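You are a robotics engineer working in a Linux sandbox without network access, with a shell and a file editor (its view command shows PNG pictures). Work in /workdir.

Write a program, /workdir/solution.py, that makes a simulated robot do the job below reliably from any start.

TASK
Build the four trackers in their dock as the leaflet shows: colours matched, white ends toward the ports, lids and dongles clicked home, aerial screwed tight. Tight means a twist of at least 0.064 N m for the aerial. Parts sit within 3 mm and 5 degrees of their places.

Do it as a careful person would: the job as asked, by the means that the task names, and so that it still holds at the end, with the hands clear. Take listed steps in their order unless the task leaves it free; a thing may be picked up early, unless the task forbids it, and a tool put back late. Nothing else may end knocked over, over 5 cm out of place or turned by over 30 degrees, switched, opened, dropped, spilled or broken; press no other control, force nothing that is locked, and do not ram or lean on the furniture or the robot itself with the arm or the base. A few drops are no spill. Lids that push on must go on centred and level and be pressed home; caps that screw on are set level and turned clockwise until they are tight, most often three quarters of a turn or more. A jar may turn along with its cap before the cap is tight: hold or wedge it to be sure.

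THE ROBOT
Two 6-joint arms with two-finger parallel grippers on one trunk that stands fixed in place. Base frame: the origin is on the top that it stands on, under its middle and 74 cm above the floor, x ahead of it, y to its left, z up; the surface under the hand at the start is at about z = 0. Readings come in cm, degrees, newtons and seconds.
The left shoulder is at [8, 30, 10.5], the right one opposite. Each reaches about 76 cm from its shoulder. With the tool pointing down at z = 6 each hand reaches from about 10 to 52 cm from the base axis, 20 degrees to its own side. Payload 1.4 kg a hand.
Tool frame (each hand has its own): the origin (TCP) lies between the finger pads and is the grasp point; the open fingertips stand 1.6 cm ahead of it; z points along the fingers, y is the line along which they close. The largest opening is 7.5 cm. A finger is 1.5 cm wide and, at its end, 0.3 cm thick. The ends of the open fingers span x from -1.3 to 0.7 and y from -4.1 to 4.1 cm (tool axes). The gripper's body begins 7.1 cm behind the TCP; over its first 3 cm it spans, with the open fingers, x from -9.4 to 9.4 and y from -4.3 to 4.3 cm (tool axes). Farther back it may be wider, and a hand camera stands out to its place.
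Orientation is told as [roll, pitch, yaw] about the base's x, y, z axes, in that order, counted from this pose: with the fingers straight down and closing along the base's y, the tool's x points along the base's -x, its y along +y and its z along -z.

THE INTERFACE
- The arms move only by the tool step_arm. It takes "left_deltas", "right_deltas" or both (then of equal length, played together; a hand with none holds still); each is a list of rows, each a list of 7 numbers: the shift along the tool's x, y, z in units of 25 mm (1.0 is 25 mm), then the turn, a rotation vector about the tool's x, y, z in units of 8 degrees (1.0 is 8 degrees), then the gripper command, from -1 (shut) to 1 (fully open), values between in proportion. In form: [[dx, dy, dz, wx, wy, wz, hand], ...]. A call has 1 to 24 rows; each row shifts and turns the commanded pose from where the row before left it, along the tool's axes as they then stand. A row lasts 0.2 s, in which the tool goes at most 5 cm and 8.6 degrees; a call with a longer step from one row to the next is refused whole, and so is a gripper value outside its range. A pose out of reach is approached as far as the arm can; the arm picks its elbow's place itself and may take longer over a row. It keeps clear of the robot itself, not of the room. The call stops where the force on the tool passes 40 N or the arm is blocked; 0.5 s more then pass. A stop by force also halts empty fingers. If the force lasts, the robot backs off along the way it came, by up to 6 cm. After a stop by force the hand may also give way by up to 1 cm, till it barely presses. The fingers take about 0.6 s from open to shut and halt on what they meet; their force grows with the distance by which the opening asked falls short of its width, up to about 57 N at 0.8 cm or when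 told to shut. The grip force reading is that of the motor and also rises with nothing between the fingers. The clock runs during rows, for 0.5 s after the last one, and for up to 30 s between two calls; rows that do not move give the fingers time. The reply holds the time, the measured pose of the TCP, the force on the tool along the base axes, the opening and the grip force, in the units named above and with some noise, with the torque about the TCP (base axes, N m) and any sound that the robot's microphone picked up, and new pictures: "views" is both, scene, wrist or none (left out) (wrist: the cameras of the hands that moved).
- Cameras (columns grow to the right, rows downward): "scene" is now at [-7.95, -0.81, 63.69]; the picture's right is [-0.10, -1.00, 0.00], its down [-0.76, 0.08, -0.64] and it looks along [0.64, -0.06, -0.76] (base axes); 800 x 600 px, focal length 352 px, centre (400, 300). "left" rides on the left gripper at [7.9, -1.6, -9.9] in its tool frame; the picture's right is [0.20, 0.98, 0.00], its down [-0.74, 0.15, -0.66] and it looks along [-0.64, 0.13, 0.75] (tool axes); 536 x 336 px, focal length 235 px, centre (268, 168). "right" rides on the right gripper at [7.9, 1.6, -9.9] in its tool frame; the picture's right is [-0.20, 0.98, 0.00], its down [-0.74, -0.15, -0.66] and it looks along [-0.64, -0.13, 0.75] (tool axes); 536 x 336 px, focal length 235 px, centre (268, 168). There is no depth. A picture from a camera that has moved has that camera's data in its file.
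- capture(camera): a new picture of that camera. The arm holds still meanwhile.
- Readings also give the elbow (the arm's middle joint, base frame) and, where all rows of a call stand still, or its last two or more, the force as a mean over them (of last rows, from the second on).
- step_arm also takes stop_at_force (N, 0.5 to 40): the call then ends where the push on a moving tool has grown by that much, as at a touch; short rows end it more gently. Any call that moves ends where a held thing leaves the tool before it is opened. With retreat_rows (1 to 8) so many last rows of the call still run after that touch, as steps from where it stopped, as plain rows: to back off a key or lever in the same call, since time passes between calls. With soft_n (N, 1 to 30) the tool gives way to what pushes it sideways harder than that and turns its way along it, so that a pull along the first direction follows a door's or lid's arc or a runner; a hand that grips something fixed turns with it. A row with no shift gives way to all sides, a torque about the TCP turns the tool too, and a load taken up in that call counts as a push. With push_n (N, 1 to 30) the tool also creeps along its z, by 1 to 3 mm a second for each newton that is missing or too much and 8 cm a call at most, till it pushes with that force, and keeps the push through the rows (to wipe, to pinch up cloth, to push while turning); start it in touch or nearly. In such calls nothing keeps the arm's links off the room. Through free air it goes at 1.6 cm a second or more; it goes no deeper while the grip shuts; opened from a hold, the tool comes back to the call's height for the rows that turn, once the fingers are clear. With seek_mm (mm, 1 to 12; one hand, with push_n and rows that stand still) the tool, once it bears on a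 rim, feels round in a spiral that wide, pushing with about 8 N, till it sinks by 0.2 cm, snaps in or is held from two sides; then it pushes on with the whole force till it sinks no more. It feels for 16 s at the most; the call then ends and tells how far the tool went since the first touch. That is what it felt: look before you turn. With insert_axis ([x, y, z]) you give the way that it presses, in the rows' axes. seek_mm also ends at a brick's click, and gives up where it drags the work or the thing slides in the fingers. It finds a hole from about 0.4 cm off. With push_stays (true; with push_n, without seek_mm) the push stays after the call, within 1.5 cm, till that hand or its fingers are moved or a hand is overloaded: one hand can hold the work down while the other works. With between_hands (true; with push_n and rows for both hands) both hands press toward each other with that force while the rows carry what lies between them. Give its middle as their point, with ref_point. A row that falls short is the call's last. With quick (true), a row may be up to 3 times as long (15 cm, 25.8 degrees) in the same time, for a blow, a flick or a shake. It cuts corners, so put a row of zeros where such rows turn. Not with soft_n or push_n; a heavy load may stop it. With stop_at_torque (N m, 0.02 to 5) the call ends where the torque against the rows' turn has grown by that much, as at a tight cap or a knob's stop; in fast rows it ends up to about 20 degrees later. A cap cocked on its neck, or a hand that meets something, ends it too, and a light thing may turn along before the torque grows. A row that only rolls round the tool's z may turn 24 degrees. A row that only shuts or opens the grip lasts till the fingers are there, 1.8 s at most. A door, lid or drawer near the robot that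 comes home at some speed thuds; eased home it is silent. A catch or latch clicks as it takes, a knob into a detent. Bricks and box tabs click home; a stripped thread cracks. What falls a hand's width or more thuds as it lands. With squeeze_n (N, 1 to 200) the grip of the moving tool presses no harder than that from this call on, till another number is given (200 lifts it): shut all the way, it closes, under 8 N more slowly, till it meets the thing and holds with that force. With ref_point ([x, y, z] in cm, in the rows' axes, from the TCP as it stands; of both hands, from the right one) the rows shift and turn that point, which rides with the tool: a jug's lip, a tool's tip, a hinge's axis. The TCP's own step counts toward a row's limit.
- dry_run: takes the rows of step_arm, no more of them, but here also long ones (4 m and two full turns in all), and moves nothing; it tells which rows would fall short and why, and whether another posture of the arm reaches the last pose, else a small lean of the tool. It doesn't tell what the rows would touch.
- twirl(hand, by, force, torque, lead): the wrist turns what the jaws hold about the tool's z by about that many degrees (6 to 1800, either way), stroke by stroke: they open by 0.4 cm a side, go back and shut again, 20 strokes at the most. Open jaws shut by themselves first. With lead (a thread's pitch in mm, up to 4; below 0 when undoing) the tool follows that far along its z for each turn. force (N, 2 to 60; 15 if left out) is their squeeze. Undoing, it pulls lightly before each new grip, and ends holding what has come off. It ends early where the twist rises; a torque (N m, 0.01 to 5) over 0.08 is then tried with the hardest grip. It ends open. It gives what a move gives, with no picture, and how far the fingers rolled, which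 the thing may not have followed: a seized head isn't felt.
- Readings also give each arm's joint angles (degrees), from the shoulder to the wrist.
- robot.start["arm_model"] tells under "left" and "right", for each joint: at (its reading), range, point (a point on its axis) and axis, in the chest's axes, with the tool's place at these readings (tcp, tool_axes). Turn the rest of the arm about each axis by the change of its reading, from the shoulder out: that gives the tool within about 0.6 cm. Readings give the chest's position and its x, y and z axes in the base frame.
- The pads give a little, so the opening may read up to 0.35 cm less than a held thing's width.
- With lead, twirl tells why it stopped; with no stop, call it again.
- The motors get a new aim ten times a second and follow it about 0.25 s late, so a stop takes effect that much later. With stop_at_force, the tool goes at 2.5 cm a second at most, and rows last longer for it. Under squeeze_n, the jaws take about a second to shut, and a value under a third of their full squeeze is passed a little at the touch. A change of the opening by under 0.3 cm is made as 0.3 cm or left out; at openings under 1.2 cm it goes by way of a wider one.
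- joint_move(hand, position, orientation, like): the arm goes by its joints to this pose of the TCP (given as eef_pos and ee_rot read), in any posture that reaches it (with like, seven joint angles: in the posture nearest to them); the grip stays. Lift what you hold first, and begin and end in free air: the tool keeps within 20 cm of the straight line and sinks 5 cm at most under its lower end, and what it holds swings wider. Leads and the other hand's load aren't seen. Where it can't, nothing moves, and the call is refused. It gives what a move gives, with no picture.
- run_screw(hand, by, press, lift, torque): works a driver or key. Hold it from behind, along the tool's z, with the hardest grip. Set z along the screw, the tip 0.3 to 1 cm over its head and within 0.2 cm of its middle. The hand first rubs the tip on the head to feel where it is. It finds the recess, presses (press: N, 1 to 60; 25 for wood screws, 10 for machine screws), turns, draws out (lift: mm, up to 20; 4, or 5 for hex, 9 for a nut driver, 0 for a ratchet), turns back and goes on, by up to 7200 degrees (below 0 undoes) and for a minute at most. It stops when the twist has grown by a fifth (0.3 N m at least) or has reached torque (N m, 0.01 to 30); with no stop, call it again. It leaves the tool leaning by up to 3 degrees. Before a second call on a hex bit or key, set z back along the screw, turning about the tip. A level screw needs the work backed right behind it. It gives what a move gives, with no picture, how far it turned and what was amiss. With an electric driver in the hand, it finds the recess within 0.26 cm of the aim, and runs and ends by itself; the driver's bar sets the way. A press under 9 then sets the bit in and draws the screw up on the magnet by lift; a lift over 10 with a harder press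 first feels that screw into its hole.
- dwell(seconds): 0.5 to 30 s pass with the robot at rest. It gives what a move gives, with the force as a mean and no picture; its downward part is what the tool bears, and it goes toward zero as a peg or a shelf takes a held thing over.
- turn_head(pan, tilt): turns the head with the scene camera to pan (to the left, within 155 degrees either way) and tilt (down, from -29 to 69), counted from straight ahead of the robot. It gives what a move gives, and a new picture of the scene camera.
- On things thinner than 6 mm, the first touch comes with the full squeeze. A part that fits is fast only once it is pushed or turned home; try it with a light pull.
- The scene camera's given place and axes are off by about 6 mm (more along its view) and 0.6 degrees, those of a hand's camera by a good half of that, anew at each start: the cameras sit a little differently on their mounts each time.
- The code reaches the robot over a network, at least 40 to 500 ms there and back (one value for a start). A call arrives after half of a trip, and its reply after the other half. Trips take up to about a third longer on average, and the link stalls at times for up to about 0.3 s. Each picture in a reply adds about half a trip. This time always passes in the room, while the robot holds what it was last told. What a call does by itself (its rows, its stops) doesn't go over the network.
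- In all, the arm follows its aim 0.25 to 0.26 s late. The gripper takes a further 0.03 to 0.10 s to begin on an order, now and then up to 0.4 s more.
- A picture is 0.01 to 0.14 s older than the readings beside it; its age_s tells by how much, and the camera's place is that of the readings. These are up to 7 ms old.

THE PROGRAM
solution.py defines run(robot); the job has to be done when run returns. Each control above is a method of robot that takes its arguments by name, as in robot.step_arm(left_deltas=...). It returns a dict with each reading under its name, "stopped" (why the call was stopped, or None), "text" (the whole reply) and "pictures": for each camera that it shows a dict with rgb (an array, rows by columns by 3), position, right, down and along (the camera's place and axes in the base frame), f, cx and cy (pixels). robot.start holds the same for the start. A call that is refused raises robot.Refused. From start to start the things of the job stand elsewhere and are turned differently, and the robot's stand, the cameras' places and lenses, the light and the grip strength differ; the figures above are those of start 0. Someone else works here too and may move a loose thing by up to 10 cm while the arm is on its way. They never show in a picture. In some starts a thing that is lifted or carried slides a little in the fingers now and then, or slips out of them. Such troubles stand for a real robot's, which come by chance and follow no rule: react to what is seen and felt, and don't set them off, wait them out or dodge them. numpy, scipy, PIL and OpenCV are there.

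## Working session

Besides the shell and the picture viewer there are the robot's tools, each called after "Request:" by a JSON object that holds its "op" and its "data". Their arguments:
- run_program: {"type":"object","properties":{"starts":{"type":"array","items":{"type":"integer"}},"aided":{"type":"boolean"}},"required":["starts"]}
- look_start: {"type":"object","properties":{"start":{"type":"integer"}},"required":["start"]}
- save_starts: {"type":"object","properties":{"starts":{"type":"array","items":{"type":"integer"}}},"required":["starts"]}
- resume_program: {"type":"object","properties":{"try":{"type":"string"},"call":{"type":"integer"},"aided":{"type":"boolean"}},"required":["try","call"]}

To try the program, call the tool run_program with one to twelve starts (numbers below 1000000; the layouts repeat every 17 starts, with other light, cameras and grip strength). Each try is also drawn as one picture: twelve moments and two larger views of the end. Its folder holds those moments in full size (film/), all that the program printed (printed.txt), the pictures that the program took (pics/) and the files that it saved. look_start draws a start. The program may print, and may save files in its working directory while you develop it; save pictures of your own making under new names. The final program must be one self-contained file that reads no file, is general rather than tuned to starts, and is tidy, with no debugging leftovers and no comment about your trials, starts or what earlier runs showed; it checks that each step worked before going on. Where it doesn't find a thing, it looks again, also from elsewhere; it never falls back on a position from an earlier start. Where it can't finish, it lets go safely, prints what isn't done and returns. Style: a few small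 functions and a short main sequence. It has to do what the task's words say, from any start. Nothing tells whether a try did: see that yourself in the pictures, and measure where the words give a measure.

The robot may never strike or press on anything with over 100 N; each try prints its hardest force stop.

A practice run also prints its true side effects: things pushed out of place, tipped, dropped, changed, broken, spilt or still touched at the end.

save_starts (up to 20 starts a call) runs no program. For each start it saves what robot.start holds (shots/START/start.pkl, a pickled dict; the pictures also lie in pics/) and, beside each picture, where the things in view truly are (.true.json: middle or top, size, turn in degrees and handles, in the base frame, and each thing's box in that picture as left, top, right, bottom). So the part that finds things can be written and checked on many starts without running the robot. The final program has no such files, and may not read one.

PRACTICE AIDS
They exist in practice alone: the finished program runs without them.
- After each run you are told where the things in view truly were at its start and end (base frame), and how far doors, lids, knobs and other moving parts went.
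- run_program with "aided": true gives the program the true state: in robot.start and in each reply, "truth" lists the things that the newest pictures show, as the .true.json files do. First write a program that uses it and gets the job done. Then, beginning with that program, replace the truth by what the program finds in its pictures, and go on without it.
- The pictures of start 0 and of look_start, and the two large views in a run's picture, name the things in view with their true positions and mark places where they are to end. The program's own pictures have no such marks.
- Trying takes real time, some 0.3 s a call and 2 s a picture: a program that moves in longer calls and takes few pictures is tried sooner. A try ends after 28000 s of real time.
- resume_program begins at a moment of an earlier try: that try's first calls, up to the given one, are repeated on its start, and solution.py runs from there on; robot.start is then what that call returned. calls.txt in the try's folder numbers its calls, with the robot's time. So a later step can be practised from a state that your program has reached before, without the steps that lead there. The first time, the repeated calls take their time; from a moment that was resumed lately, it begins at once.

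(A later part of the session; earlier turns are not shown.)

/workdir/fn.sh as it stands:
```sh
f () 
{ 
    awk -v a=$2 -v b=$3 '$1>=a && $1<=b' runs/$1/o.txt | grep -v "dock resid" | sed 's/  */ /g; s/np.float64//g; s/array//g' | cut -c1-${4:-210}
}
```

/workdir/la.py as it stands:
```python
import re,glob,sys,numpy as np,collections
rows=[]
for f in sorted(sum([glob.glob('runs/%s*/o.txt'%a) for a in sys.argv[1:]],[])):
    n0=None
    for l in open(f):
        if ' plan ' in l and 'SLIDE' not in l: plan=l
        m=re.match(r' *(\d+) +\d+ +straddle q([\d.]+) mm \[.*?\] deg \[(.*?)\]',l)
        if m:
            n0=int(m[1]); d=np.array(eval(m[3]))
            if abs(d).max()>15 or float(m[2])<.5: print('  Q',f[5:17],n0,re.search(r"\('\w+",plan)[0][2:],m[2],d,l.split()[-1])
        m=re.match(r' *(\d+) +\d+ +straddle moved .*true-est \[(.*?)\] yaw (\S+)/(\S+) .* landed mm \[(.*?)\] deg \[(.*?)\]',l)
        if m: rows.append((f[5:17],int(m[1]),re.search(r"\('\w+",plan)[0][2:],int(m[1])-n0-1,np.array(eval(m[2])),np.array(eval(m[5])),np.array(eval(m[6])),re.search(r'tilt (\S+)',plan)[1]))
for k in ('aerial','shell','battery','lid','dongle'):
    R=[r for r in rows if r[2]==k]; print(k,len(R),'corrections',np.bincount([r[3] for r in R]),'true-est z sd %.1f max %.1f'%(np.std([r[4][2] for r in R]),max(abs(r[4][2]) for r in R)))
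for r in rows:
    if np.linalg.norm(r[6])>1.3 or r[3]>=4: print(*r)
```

```bash
cd /workdir; . ./fn.sh; f 057_start241 28 127 190 | grep -v "explore;" | head -90
```

```text
 29 110 survey 17 dock mm [3.1, 1.9, 0.0] deg [0.0, 0.0, 0.6] bat:0.92 bat:0.83 rshe:0.83 bat:0.82 gshe:0.82 bat:0.79 lid:0.97 lid:0.96 lid:0.93 lid:0.89 gdon:0.80 rac:0.80 yshe:0.75 ydon:0.
 30 120 notice im1 gone [] new [(('dongle', 'red'), ([ 57., -44.]), (0.62))]
 30 120 explored 18 lid:0.98 aer:0.93 lid:0.92 bdon:0.90 rac:0.78 lid:0.97 gdon:0.77 bat:0.92 ydon:0.71 lid:0.89 bat:0.83 rshe:0.83 bat:0.82 rdon:0.62 gshe:0.82 bat:0.79 yshe:0.75 bshe:0.59
 30 120 === install ('aerial', None) 0.0 real 71s
 30 120 plan 3.7s right ('aerial', None) [ 67.6 -35.8 5. ] q0.93 yaw 0 tilt -38 -38 cost 15.8 [0. 4.4] 
 31 129 notice im2 gone [(('aerial', None), ([ 68., -36.]))] new []
 37 148 survey 18 dock mm [3.1, 1.9, 0.0] deg [0.0, 0.0, 0.6] bat:0.92 bat:0.83 rshe:0.82 gshe:0.82 bat:0.81 bat:0.79 lid:0.97 lid:0.96 lid:0.92 lid:0.88 gdon:0.81 yshe:0.76 rac:0.75 bdon:0.
 38 158 notice im3 gone [(('aerial', None), ([ 67., -36.]))] new []
 38 158 explored 17 lid:0.97 bdon:0.79 lid:0.97 lid:0.96 bat:0.92 rac:0.68 lid:0.88 ydon:0.67 bat:0.83 rshe:0.82 gshe:0.82 bat:0.81 gdon:0.60 bat:0.79 yshe:0.76 bshe:0.59 rdon:0.37
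 39 161 notice im4 gone [] new []
 39 161 explored 17 lid:0.97 lid:0.97 lid:0.96 bat:0.92 rdon:0.69 lid:0.88 bat:0.83 rshe:0.82 gshe:0.82 bat:0.81 bdon:0.79 bat:0.79 yshe:0.76 rac:0.68 ydon:0.67 gdon:0.60 bshe:0.59
 40 164 notice im5 gone [] new []
 40 164 explored 17 lid:0.97 lid:0.97 lid:0.96 bat:0.92 lid:0.88 bat:0.83 rshe:0.82 gshe:0.82 bat:0.81 bdon:0.79 bat:0.79 yshe:0.76 rdon:0.69 rac:0.68 ydon:0.67 gdon:0.60 bshe:0.59
 42 172 notice im6 gone [] new []
 42 172 explored 17 rshe:0.90 lid:0.97 lid:0.97 lid:0.96 bat:0.92 lid:0.88 bat:0.83 gshe:0.82 bat:0.81 bdon:0.79 bat:0.79 yshe:0.76 rdon:0.69 rac:0.68 ydon:0.67 gdon:0.60 bshe:0.59
 45 182 notice im7 gone [] new []
 45 182 explored 17 lid:0.97 lid:0.97 lid:0.96 bat:0.92 rshe:0.90 lid:0.88 bat:0.83 gshe:0.82 bat:0.81 bdon:0.79 bat:0.79 yshe:0.76 rdon:0.69 rac:0.68 ydon:0.67 gdon:0.60 bshe:0.59
 46 185 notice im8 gone [] new []
 46 185 explored 17 lid:0.97 lid:0.97 lid:0.96 bat:0.92 rshe:0.90 lid:0.88 bat:0.83 gshe:0.82 bat:0.81 bdon:0.79 bat:0.79 yshe:0.76 rdon:0.69 rac:0.68 ydon:0.67 gdon:0.60 bshe:0.59
 48 192 notice im9 gone [] new []
 48 192 explored 17 lid:0.98 bdon:0.96 rdon:0.81 lid:0.97 lid:0.96 bat:0.92 rshe:0.90 lid:0.88 rac:0.64 bat:0.83 gshe:0.82 bat:0.81 bat:0.79 yshe:0.76 ydon:0.67 gdon:0.60 bshe:0.59
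 49 197 notice im10 gone [] new []
 49 197 explored 17 lid:0.98 lid:0.97 lid:0.96 bdon:0.96 bat:0.92 rshe:0.90 lid:0.88 bat:0.83 gshe:0.82 bat:0.81 rdon:0.81 bat:0.79 yshe:0.76 ydon:0.67 rac:0.64 gdon:0.60 bshe:0.59
 52 208 notice im11 gone [] new []
 52 208 explored 17 lid:0.98 lid:0.97 lid:0.96 bdon:0.96 bat:0.92 rshe:0.90 lid:0.88 bat:0.83 gshe:0.82 bat:0.81 rdon:0.81 bat:0.79 yshe:0.76 ydon:0.67 rac:0.64 gdon:0.60 bshe:0.59
 55 220 notice im12 gone [] new []
 55 220 explored 17 lid:0.98 lid:0.97 lid:0.96 bdon:0.96 bat:0.92 rshe:0.90 lid:0.88 bat:0.83 gshe:0.82 bat:0.81 rdon:0.81 bat:0.79 yshe:0.76 ydon:0.67 rac:0.64 gdon:0.60 bshe:0.59
 56 224 notice im13 gone [] new []
 56 224 explored 17 lid:0.98 lid:0.97 lid:0.96 bdon:0.96 bat:0.92 rshe:0.90 lid:0.88 bat:0.83 gshe:0.82 bat:0.81 rdon:0.81 bat:0.79 yshe:0.76 ydon:0.67 rac:0.64 gdon:0.60 bshe:0.59
 59 235 notice im14 gone [] new []
 59 235 explored 17 gshe:0.96 bat:0.96 bat:0.94 lid:0.98 lid:0.97 lid:0.96 bdon:0.96 bat:0.92 rshe:0.90 lid:0.88 bat:0.83 rdon:0.81 yshe:0.76 ydon:0.67 rac:0.64 gdon:0.60 bshe:0.59
 59 235 !! approach it is not to be found
 59 235 !! install it is not to be found
 59 235 PRINT Trying again: it is not to be found.
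 59 235 recover
 67 261 dock not seen im15
 67 261 dock not seen im16
 67 261 dock not seen im17
 67 261 FALLEN 4.7s ('aerial', None) merit 0.28 table [ 67.13 -35.99 5.7 ] up [0. 0. 1.] from [-0. -0.] true-est [-4.3, -6.1, -8.0] yaw 70/-79 tilt 0 im18 im19 im20
 73 282 survey 18 dock mm [3.1, 1.9, 0.0] deg [0.0, 0.0, 0.6] bat:0.92 bat:0.83 gshe:0.83 rshe:0.82 bat:0.81 bat:0.79 lid:0.98 lid:0.96 lid:0.93 lid:0.89 gdon:0.84 bdon:0.83 rdon:0.81 yshe:0
 73 282 === install ('aerial', None) 0.0 real 163s
 73 282 plan 4.9s right ('aerial', None) [ 67.1 -36. 5.7] q0.70 yaw 90 tilt -38 -38 cost 18.3 ASIDE SLANT mm [3.1, 0.4, -2.5] deg [1.1, 0.0, 1.3] [ 29.5 -21. ] up [0. 0. 1.]->[0. 0. 1.]
 74 302 notice im21 gone [] new []
 75 304 straddle q0.72 mm [-0.0, -1.0, 0.7] deg [-0.1, -0.3, -0.0] im22
 76 307 land True 0 open 6.0 mm [0.5, 0.6, -1.6] deg [0.1, 0.4, 0.0]
 76 307 straddle moved mm [-0.0, -1.0, 0.7] deg [-0.1, -0.3, -0.0] true-est [-3.3, -5.9, -8.7] yaw 70/-79 tilt 0 landed mm [0.5, 0.6, -1.6] deg [0.1, 0.4, 0.0]
 78 311 took w 1.33 of 1.57 44.2
 78 311 set down [ 29.5 -21. 4.25]
 83 321 plan 0.5s right ('aerial', None) [ 29.5 -21. 4.2] q1.00 yaw 405 tilt 0 0 cost 0.2 [0. 4.4] 
 84 325 notice im23 gone [] new []
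 85 327 straddle q0.72 mm [-0.2, 0.2, -0.2] deg [0.1, -0.1, -0.0] im24
 86 330 land True 0 open 5.9 mm [0.9, -0.2, -0.0] deg [0.0, 0.0, -0.1]
 86 330 straddle moved mm [-0.2, 0.2, -0.2] deg [0.1, -0.1, -0.0] no truth landed mm [0.9, -0.2, -0.0] deg [0.0, 0.0, -0.1]
 88 334 took w 1.47 of 1.52 46.0
 89 336 sight 0.84 mm [-0.3, -0.0, -0.2] deg [-0.0, -0.1, 0.0] true-est in dock [-0.3, -0.1, 0.9] tilt 0/0 im25 
 90 339 sight 0.82 mm [-0.0, 0.0, -0.0] deg [0.0, -0.0, 0.0] true-est in dock [-0.0, -0.2, 0.1] tilt 1/0 im26 
 91 341 sight 0.82 mm [-0.0, 0.0, -0.0] deg [-0.0, -0.1, -0.0] true-est in dock [0.1, -0.1, 0.5] tilt 1/0 im27 
 92 346 feel_in True mm [0.5, 0.1, 4.0] deg [0.1, 0.0, 0.2]
 95 350 INSPECT ('aerial', None) ok agreed 0.83 mm [1.0, 0.7, 1.1] deg [-0.2, 0.4, -0.0] TRUE off [0.2, -0.7, 4.5] yaw 153 tilt 0 im28
 95 350 tighten
 98 361 straddle q0.66 mm [0.8, 0.3, 0.3] deg [0.0, -0.0, 0.0] im29
 99 364 land True 0 open 5.9 mm [0.5, -0.2, 0.6] deg [-0.2, -0.1, -0.0]
 99 364 straddle moved mm [0.8, 0.3, 0.3] deg [0.0, -0.0, 0.0] true-est [-0.2, -3.1, 4.2] yaw 113/-39 tilt 0 landed mm [0.5, -0.2, 0.6] deg [-0.2, -0.1, -0.0]
 100 416 > twirl None ['fingers rolled: 600.0', 'strokes: 4'] {}
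 100 416 anchor: tool off command mm [-1.8, 1.8, 6.8] deg [0.9, -0.0, 58.1] lean 1.4
 105 425 straddle q0.68 mm [-0.1, 0.6, 0.3] deg [0.0, 0.0, 0.0] im30
 108 429 land True 2 open 5.9 mm [0.6, -0.6, 0.7] deg [-0.1, -0.3, -0.1]
 108 429 straddle moved mm [-0.1, 0.6, 0.3] deg [0.0, 0.0, 0.0] true-est [0.1, -3.9, 2.2] yaw -126/-39 tilt 0 landed mm [0.6, -0.6, 0.7] deg [-0.1, -0.3, -0.1]
 109 486 > twirl the twist at the wrist rose to the torque asked for ['fingers rolled: 471.0', 'strokes: 6', 'stopped: the twist at the wrist rose to the torque asked for'] {}
 109 486 anchor: tool off command mm [-2.1, -3.1, 8.8] deg [1.0, -0.4, -103.0] lean 1.1
 114 496 straddle q0.66 mm [-0.4, 1.3, -0.3] deg [-0.2, -0.2, 0.0] im31
 115 498 land True 0 open 5.9 mm [0.3, -0.3, -0.8] deg [0.0, 0.0, -0.3]
 115 498 straddle moved mm [-0.4, 1.3, -0.3] deg [-0.2, -0.2, 0.0] true-est [0.0, -3.6, 1.8] yaw 114/-39 tilt 0 landed mm [0.3, -0.3, -0.8] deg [0.0, 0.0, -0.3]
 116 512 > twirl the twist at the wrist rose to the torque asked for ['fingers rolled: 10.0', 'strokes: 2', 'stopped: the twist at the wrist rose to the torque asked for'] {}
 116 512 anchor: tool off command mm [-1.6, -0.9, -0.7] deg [-0.3, -0.6, 13.6] lean 0.8
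 121 520 straddle q0.61 mm [-0.5, 0.9, -0.2] deg [-0.2, -0.1, -0.0] im32
 123 523 land True 1 open 5.9 mm [0.4, -0.6, 1.2] deg [0.2, 0.2, 0.1]
 123 523 straddle moved mm [-0.5, 0.9, -0.2] deg [-0.2, -0.1, -0.0] true-est [0.3, -3.4, 1.7] yaw 114/-39 tilt 0 landed mm [0.4, -0.6, 1.2] deg [0.2, 0.2, 0.1]
 124 536 > twirl the twist at the wrist rose to the torque asked for ['fingers rolled: 6.0', 'strokes: 2', 'stopped: the twist at the wrist rose to the torque asked for'] {}
 124 536 anchor: tool off command mm [-0.7, -1.9, 0.9] deg [0.1, 0.1, 8.7] lean 0.4
 127 540 === install ('shell', 'red') -10.5 real 275s
 127 540 plan 0.2s left ('shell', 'red') [19.6 23.1 0.7] q0.82 yaw 180 tilt -16 -16 cost 3.6 [-10.5 -2.2] 
```

```bash
cd /workdir; . ./fn.sh; f 057_start242 30 62 220; echo; f 057_start242 395 490 200 | grep -v "PRINT\|!! install\|recover\|survey"; echo;  f 057_start240 440 462 220; python3 la.py 057 | head -30; grep -h "land False" runs/057*/o.txt
```

```text
 30 119 notice im1 gone [] new []
 31 122 straddle q0.84 mm [-0.6, -0.6, 0.2] deg [0.1, -0.0, -0.0] im2
 32 124 land True 0 open 5.9 mm [-0.0, 0.5, 0.9] deg [-0.3, 0.1, -0.1]
 32 124 straddle moved mm [-0.6, -0.6, 0.2] deg [0.1, -0.0, -0.0] no truth landed mm [-0.0, 0.5, 0.9] deg [-0.3, 0.1, -0.1]
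 34 127 took w 1.47 of 1.52 42.0
 35 133 sight 0.83 mm [-0.9, 0.0, 0.5] deg [0.2, -0.0, 0.0] im3 
 36 135 sight 0.73 mm [-0.3, 0.2, 0.1] deg [0.0, -0.4, -0.0] im4 
 37 138 sight 0.75 mm [-0.1, 0.1, 0.0] deg [0.0, -0.1, -0.0] im5 
 38 142 feel_in True mm [-1.6, 2.3, 3.7] deg [0.8, 0.3, 0.1]
 41 146 INSPECT ('aerial', None) ASTRAY agreed 0.17 mm [-0.6, 0.1, 0.2] deg [0.1, 0.8, 0.0] no truth im6
 41 146 !! install it does not sit right
 41 146 PRINT Trying again: it does not sit right.
 41 146 recover
 49 172 FALLEN 6.6s ('aerial', None) merit 0.41 perched [ 34.54 -14.79 6.83] up [ 0.19 -0.24 0.95] from [-1. 1.] no truth im7 im8 im9
 56 199 survey 18 dock mm [0.1, -1.2, 0.0] deg [0.0, 0.0, 0.3] bat:0.89 bat:0.87 bat:0.95 bat:0.92 lid:0.88 gdon:0.88 bshe:0.84 rdon:0.83 bdon:0.83 lid:0.83 lid:0.83 lid:0.81 rshe:0.79 gshe:0.77 yshe:0.72 aer:0.70 ydon:0
 56 199 === install ('aerial', None) 0.0 real 123s
 56 199 plan 0.3s left ('aerial', None) [ 34.5 -14.8 6.8] q0.70 yaw 180 tilt -8 -8 cost 1.7 ASIDE [27. 6.] up [ 0.2 -0.2 1. ]->[0. 0. 1.]
 57 211 notice im10 gone [] new []
 58 214 straddle q0.81 mm [0.5, -0.1, 1.6] deg [-0.5, -0.7, 0.0] im11
 60 218 land True 1 open 5.9 mm [0.1, 0.0, 0.7] deg [0.5, 0.1, 0.1]
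 60 218 straddle moved mm [0.5, -0.1, 1.6] deg [-0.5, -0.7, 0.0] no truth landed mm [0.1, 0.0, 0.7] deg [0.5, 0.1, 0.1]
 62 221 took w 1.50 of 1.52 43.2
 62 221 set down [27. 6. 4.25]

 398 1138 touch True 6
 399 1139 gauge 0.81 mm [0.2, -10.3, 8.0] deg [-30.8, 0.2, -0.0] true-est in dock [0.5, 1.8, -0.1] tilt 2/1 im110 held [ 0.51 -0.03 3.24] tilt -1
 401 1144 sight 1.00 mm [0.0, -0.0, 0.2] deg [-0.6, -0.0, -0.0] true-est in dock [-0.8, 2.6, -0.1] tilt 1/1 im111 
 402 1147 sight 0.95 mm [0.0, 0.0, 0.0] deg [-0.1, -0.0, -0.0] true-est in dock [-1.5, 1.4, -0.1] tilt 0/0 im112 
 403 1150 sight 0.84 mm [-0.1, -0.1, 0.0] deg [-0.2, 0.1, -0.0] true-est in dock [-1.4, 2.3, -0.8] tilt 0/0 im113 
 404 1152 > step_arm stopped in row 4 (right hand): the held thing left the tool; the commanded pose is now the measured one ['stopped in row 4 (right hand): the held thing left the tool; the commande
 404 1152 anchor: tool off command mm [-28.2, 8.0, -18.0] deg [-0.2, -5.0, 0.3] lean 18.0
 405 1153 !! feel_in it has slipped from the fingers
 413 1177 FALLEN 8.1s ('dongle', 'green') merit 0.52 table [ 45.06 -13.66 0.59] up [0. 1. 0.] from [9. 5.] no truth im114 im115 im116
 419 1202 === install ('dongle', 'green') 3.5 real 648s
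 419 1202 plan 1.2s right ('dongle', 'green') [ 44.9 -13.6 0.6] q0.83 yaw 0 tilt 0 0 cost 6.8 ASIDE [24.5 3. ] up [0. 1. 0.]->[0. 1. 0.]
 420 1212 notice im117 gone [] new []
 421 1215 straddle q0.69 mm [2.5, 0.3, -0.1] deg [-0.0, -0.2, 0.0] im118
 422 1217 land True 0 open 6.8 mm [0.5, 0.2, -1.0] deg [0.3, 0.1, -0.1]
 422 1217 straddle moved mm [2.5, 0.3, -0.1] deg [-0.0, -0.2, 0.0] true-est [0.9, 1.2, -0.6] yaw -78/-78 tilt 90 landed mm [0.5, 0.2, -1.0] deg [0.3, 0.1, -0.1]
 424 1220 took w 4.30 of 4.40 42.6
 424 1220 set down [24.5 3. 0.59]
 429 1229 plan 0.2s right ('dongle', 'green') [24.5 3. 0.6] q1.00 yaw 90 tilt 66 0 cost 5.2 [3.5 4.4] 
 430 1233 notice im119 gone [] new []
 431 1236 straddle q0.73 mm [-0.4, -0.2, 0.9] deg [0.0, 0.4, 0.0] im120
 436 1242 land True 4 open 4.2 mm [-0.5, 0.3, 0.9] deg [-0.1, 0.2, 0.1]
 436 1242 straddle moved mm [-0.4, -0.2, 0.9] deg [0.0, 0.4, 0.0] true-est [1.5, 0.0, 0.2] yaw -60/-60 tilt 90 landed mm [-0.5, 0.3, 0.9] deg [-0.1, 0.2, 0.1]
 438 1245 took w 1.70 of 1.78 43.2
 441 1250 land True 1 open 0.0 mm [0.1, 0.2, -0.4] deg [0.0, -0.2, 0.1]
 451 1265 touch True 5
 452 1266 gauge 0.75 mm [-0.3, -16.2, 12.6] deg [-63.6, 0.2, -0.1] true-est in dock [0.2, 0.5, -0.1] tilt 3/3 im121 held [0.33 0.03 2.95] tilt 3
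 454 1272 sight 0.83 mm [0.1, -0.2, -0.0] deg [-0.3, -0.1, -0.0] true-est in dock [-0.5, 2.0, -1.2] tilt 1/0 im122 
 455 1275 sight 0.94 mm [0.1, -0.1, 0.0] deg [-0.2, -0.2, 0.0] true-est in dock [-1.0, 2.2, -0.5] tilt 1/0 im123 
 456 1277 sight 1.00 mm [0.1, 0.2, -0.0] deg [0.5, -0.1, -0.0] true-est in dock [-1.1, 1.6, -0.0] tilt 1/0 im124 
 458 1288 feel_in True mm [-0.7, -1.0, 5.7] deg [-0.1, 0.5, 0.1]
 460 1292 > step_arm None ['heard: snap'] {'right': [-0.6, 0.1, 14.9]}
 461 1294 click True 2 mm [-0.3, -2.3, 0.8] deg [-0.6, 0.5, 0.1]
 464 1297 INSPECT ('dongle', 'green') ok agreed 1.00 mm [0.1, -0.6, -0.2] deg [-0.1, -0.1, -0.1] TRUE off [-0.8, 0.7, -0.0] yaw 0 tilt 0 im125
 464 1297 === install ('dongle', 'yellow') -3.5 real 695s
 464 1297 plan 0.4s right ('dongle', 'yellow') [ 28.5 -53.7 0.5] q0.76 yaw 270 tilt -78 0 cost 5.9 [-3.5 4.4] 
 465 1301 notice im126 gone [] new []
 466 1304 straddle q0.76 mm [0.2, 1.0, 11.2] deg [-0.1, -179.8, 0.1] im127
 466 1304 !! straddle it is not under the hand
 466 1304 !! take it is not under the hand
 474 1327 dock not seen im128
 474 1327 dock not seen im129
 474 1327 dock not seen im130
 474 1327 FALLEN 5.9s ('dongle', 'yellow') merit 0.60 table [ 28.44 -53.69 0.59] up [0. 1. 0.] from [0. 0.] true-est [1.6, -0.1, 0.1] yaw 95/94 tilt 90 im131 im132 im133
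 480 1350 === install ('dongle', 'yellow') -3.5 real 724s
 480 1350 plan 0.3s right ('dongle', 'yellow') [ 28.4 -53.6 0.6] q0.88 yaw 270 tilt -78 -8 cost 7.0 [-3.5 4.4] 
 481 1358 notice im134 gone [] new []
 482 1361 straddle q0.86 mm [-0.2, 0.6, 0.2] deg [-0.0, -0.3, -0.0] im135
 484 1364 land True 1 open 4.2 mm [0.1, -0.2, 0.1] deg [0.2, 0.2, -0.1]
 484 1364 straddle moved mm [-0.2, 0.6, 0.2] deg [-0.0, -0.3, -0.0] true-est [3.1, 1.0, -0.8] yaw 95/95 tilt 90 landed mm [0.1, -0.2, 0.1] deg [0.2, 0.2, -0.1]
 486 1367 took w 1.70 of 1.78 45.0
 487 1369 > step_arm stopped in row 4 (right hand): the held thing left the tool; the commanded pose is now the measured one ['stopped in row 4 (right hand): the held thing left the tool; the commande
 487 1369 anchor: tool off command mm [481.2, 2.3, -160.7] deg [8.0, 21.2, 75.8] lean 6.6
 488 1370 !! stand_up it has slipped from the fingers

 443 1257 land False 5 open 4.2 mm [-2.2, -0.3, -4.8] deg [-0.2, 0.1, -0.0]
 444 1259 straddle q0.73 mm [-0.2, 0.6, -0.5] deg [0.1, 0.0, -0.0] im136
 450 1266 land True 5 open 4.2 mm [-0.5, 2.0, -2.7] deg [-0.5, 0.1, -0.1]
 450 1266 straddle moved mm [-0.2, 0.6, -0.5] deg [0.1, 0.0, -0.0] true-est [-1.3, 5.9, -1.3] yaw -50/-50 tilt 90 landed mm [-0.5, 2.0, -2.7] deg [-0.5, 0.1, -0.1]
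 451 1268 !! take the fingers did not close on it
 451 1268 !! install the fingers did not close on it
 451 1268 PRINT Trying again: the fingers did not close on it.
 451 1268 recover
 458 1287 dock not seen im137
 458 1287 FALLEN 6.2s ('dongle', 'red') merit 0.79 table [36.33 -7.41 0.59] up [ 0. -1. 0.] from [0. 0.] true-est [-1.3, 5.1, 0.1] yaw -48/131 tilt 90 im138 im139 im140
  Q 057_start238 270 dongle 0.49 [-0.  -0.3  0. ] im91
  Q 057_start241 424 dongle 0.48 [   0.  -179.3   -0.3] im136
  Q 057_start241 440 dongle 0.17 [ 0.2  0.1 -0.1] im144
  Q 057_start242 219 battery 0.49 [-0.1  0.   0.7] im61
  Q 057_start242 466 dongle 0.76 [-1.000e-01 -1.798e+02  1.000e-01] im127
  Q 057_start245 218 battery 0.47 [-0.  0. -0.] im75
aerial 26 corrections [16  9  1] true-est z sd 2.6 max 8.7
shell 27 corrections [15  8  0  1  2  1] true-est z sd 1.4 max 4.0
battery 25 corrections [15  4  0  1  1  4] true-est z sd 1.4 max 4.2
lid 27 corrections [17  3  4  1  1  1] true-est z sd 1.0 max 2.6
dongle 35 corrections [17 10  0  0  3  5] true-est z sd 0.9 max 2.7
057_start239 116 shell 4 [ 1.3 -2.8  4. ] [ 0.1 -0.4  0.3] [-0.5  0.   0.4] -8
057_start239 175 battery 4 [ 2.  -2.5  3.6] [ 0.5  0.7 -0. ] [-0.2 -0.1  0.1] -8
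057_start240 197 battery 5 [-6.   6.4 -0.2] [-0.2  0.5 -0.6] [ 0.1  0.1 -0.1] -24
057_start240 274 lid 4 [-1.4  4.3  0.3] [-1.3  0.1 -1.2] [-0.1  0.3 -0.1] 0
057_start240 297 dongle 4 [ 0.1  2.8 -1.7] [0.4 1.6 0.9] [-0.6  0.4 -0.4] -66
057_start240 450 dongle 5 [-1.3  5.9 -1.3] [-0.5  2.  -2.7] [-0.5  0.1 -0.1] 78
057_start240 471 dongle 4 [-0.8  6.2 -0.2] [-0.1  1.4  0.6] [-0.7  0.  -0. ] 78
057_start241 182 shell 5 [ 2.1 -3.5 -1.5] [ 0.8 -0.2  0.5] [-0.2  0.6 -0.1] -16
057_start241 216 battery 5 [ 2.2 -1.7  1.2] [ 0.4  1.  -1.6] [ 0.3 -0.  -0. ] 0
057_start241 235 battery 5 [ 1.4 -3.6  0.9] [0.4 0.5 1.5] [-0.3 -0.2 -0. ] 0
057_start241 280 battery 5 [ 1.2 -2.8  0.4] [-0.3  0.2 -1.9] [0.1 0.5 0. ] 0
057_start241 361 dongle 5 [-9.8  1.5 -1.1] [ 0.8  1.  -2.8] [-0.6  1.3 -0.3] 66
057_start241 446 dongle 5 [-6.  -4.2 -2.5] [-2.   0.7 -1.8] [-0.9 -1.6  0.5] -38
057_start242 119 shell 4 [-2.1  0.8 -1. ] [-0.3 -0.6 -0.1] [-0.   0.1 -0.2] -24
057_start242 369 dongle 5 [ 1.1  0.9 -0.3] [ 0.2  0.3 -0.1] [-0.3 -0.2 -0.1] 66
057_start242 436 dongle 4 [1.5 0.  0.2] [-0.5  0.3  0.9] [-0.1  0.2  0.1] 66
057_start245 238 lid 5 [0.2 1.7 0.6] [-0.2  1.1 -1.6] [-0.2 -0.1 -0.1] 0
057_start245 385 dongle 5 [-0.6  3.3 -0.4] [0.4 1.3 1.7] [-0.1 -0.1  0.3] 78
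 311   989    land False 0 open 3.6 mm [8.0, -0.3, -13.7] deg [0.5, 1.8, 0.4]
 436  1248    land False 5 open 4.2 mm [-1.4, 0.6, -5.2] deg [-0.3, -0.0, -0.1]
 443  1257    land False 5 open 4.2 mm [-2.2, -0.3, -4.8] deg [-0.2, 0.1, -0.0]
 529  1618   land False 1 open 0.0 mm [-0.8, -2.3, -11.1] deg [1.4, -2.0, 0.5]
```

```bash
cd /workdir; ls; wc -l src/*.py prog.py
```

```text
Ts.pkl
__pycache__
a.txt
aer.pkl
arm.py
b.txt
bund.py
cal1.pkl
cal9.pkl
dbg.py
dev.py
dev2.py
dev_solution.py
dh.py
ds.py
e.py
e1.py
e2.py
e3.py
e4.py
e5.py
e6.py
e7.py
e8.py
ed.py
ex.py
ex2.py
fake.py
fi.py
fn.sh
geo.py
kin.py
la.py
lay.py
m.py
mk.sh
mont.py
parts.py
pics
prog.py
res.sh
runs
sab_solution.py
shots
sm.py
solution.py
src
src_044
src_055
start0
state1.pkl
t1.py
t10.py
t11.py
t12.py
t13.py
t14.py
t15.py
t16.py
t17.py
t18.py
t19.py
t2.py
t20.py
t21.py
t22.py
t23.py
t24.py
t25.py
t26.py
t3.py
t4.py
t5.py
t6.py
t7.py
t8.py
t9.py
tb.py
tb2.py
tb3.py
tc.py
td1.py
td2.py
td3.py
tg.py
tp1.py
tp2.py
tp3.py
tp4.py
tv1.py
tv2.py
tv3.py
tv4.py
tv5.py
tv6.py
tw1.py
tw2.py
tw3.py
tw4.py
v
vis.py
z1.py
z2.py
z3.py
z4.py
z5.py
z6.py
z7.py
z8.py
z9.py
   184 src/1_geometry.py
   181 src/2_things.py
   464 src/3_vision.py
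   201 src/4_arm.py
   259 src/5_cell.py
   272 src/6_plan.py
   394 src/7_work.py
  1955 prog.py
  3910 total
```

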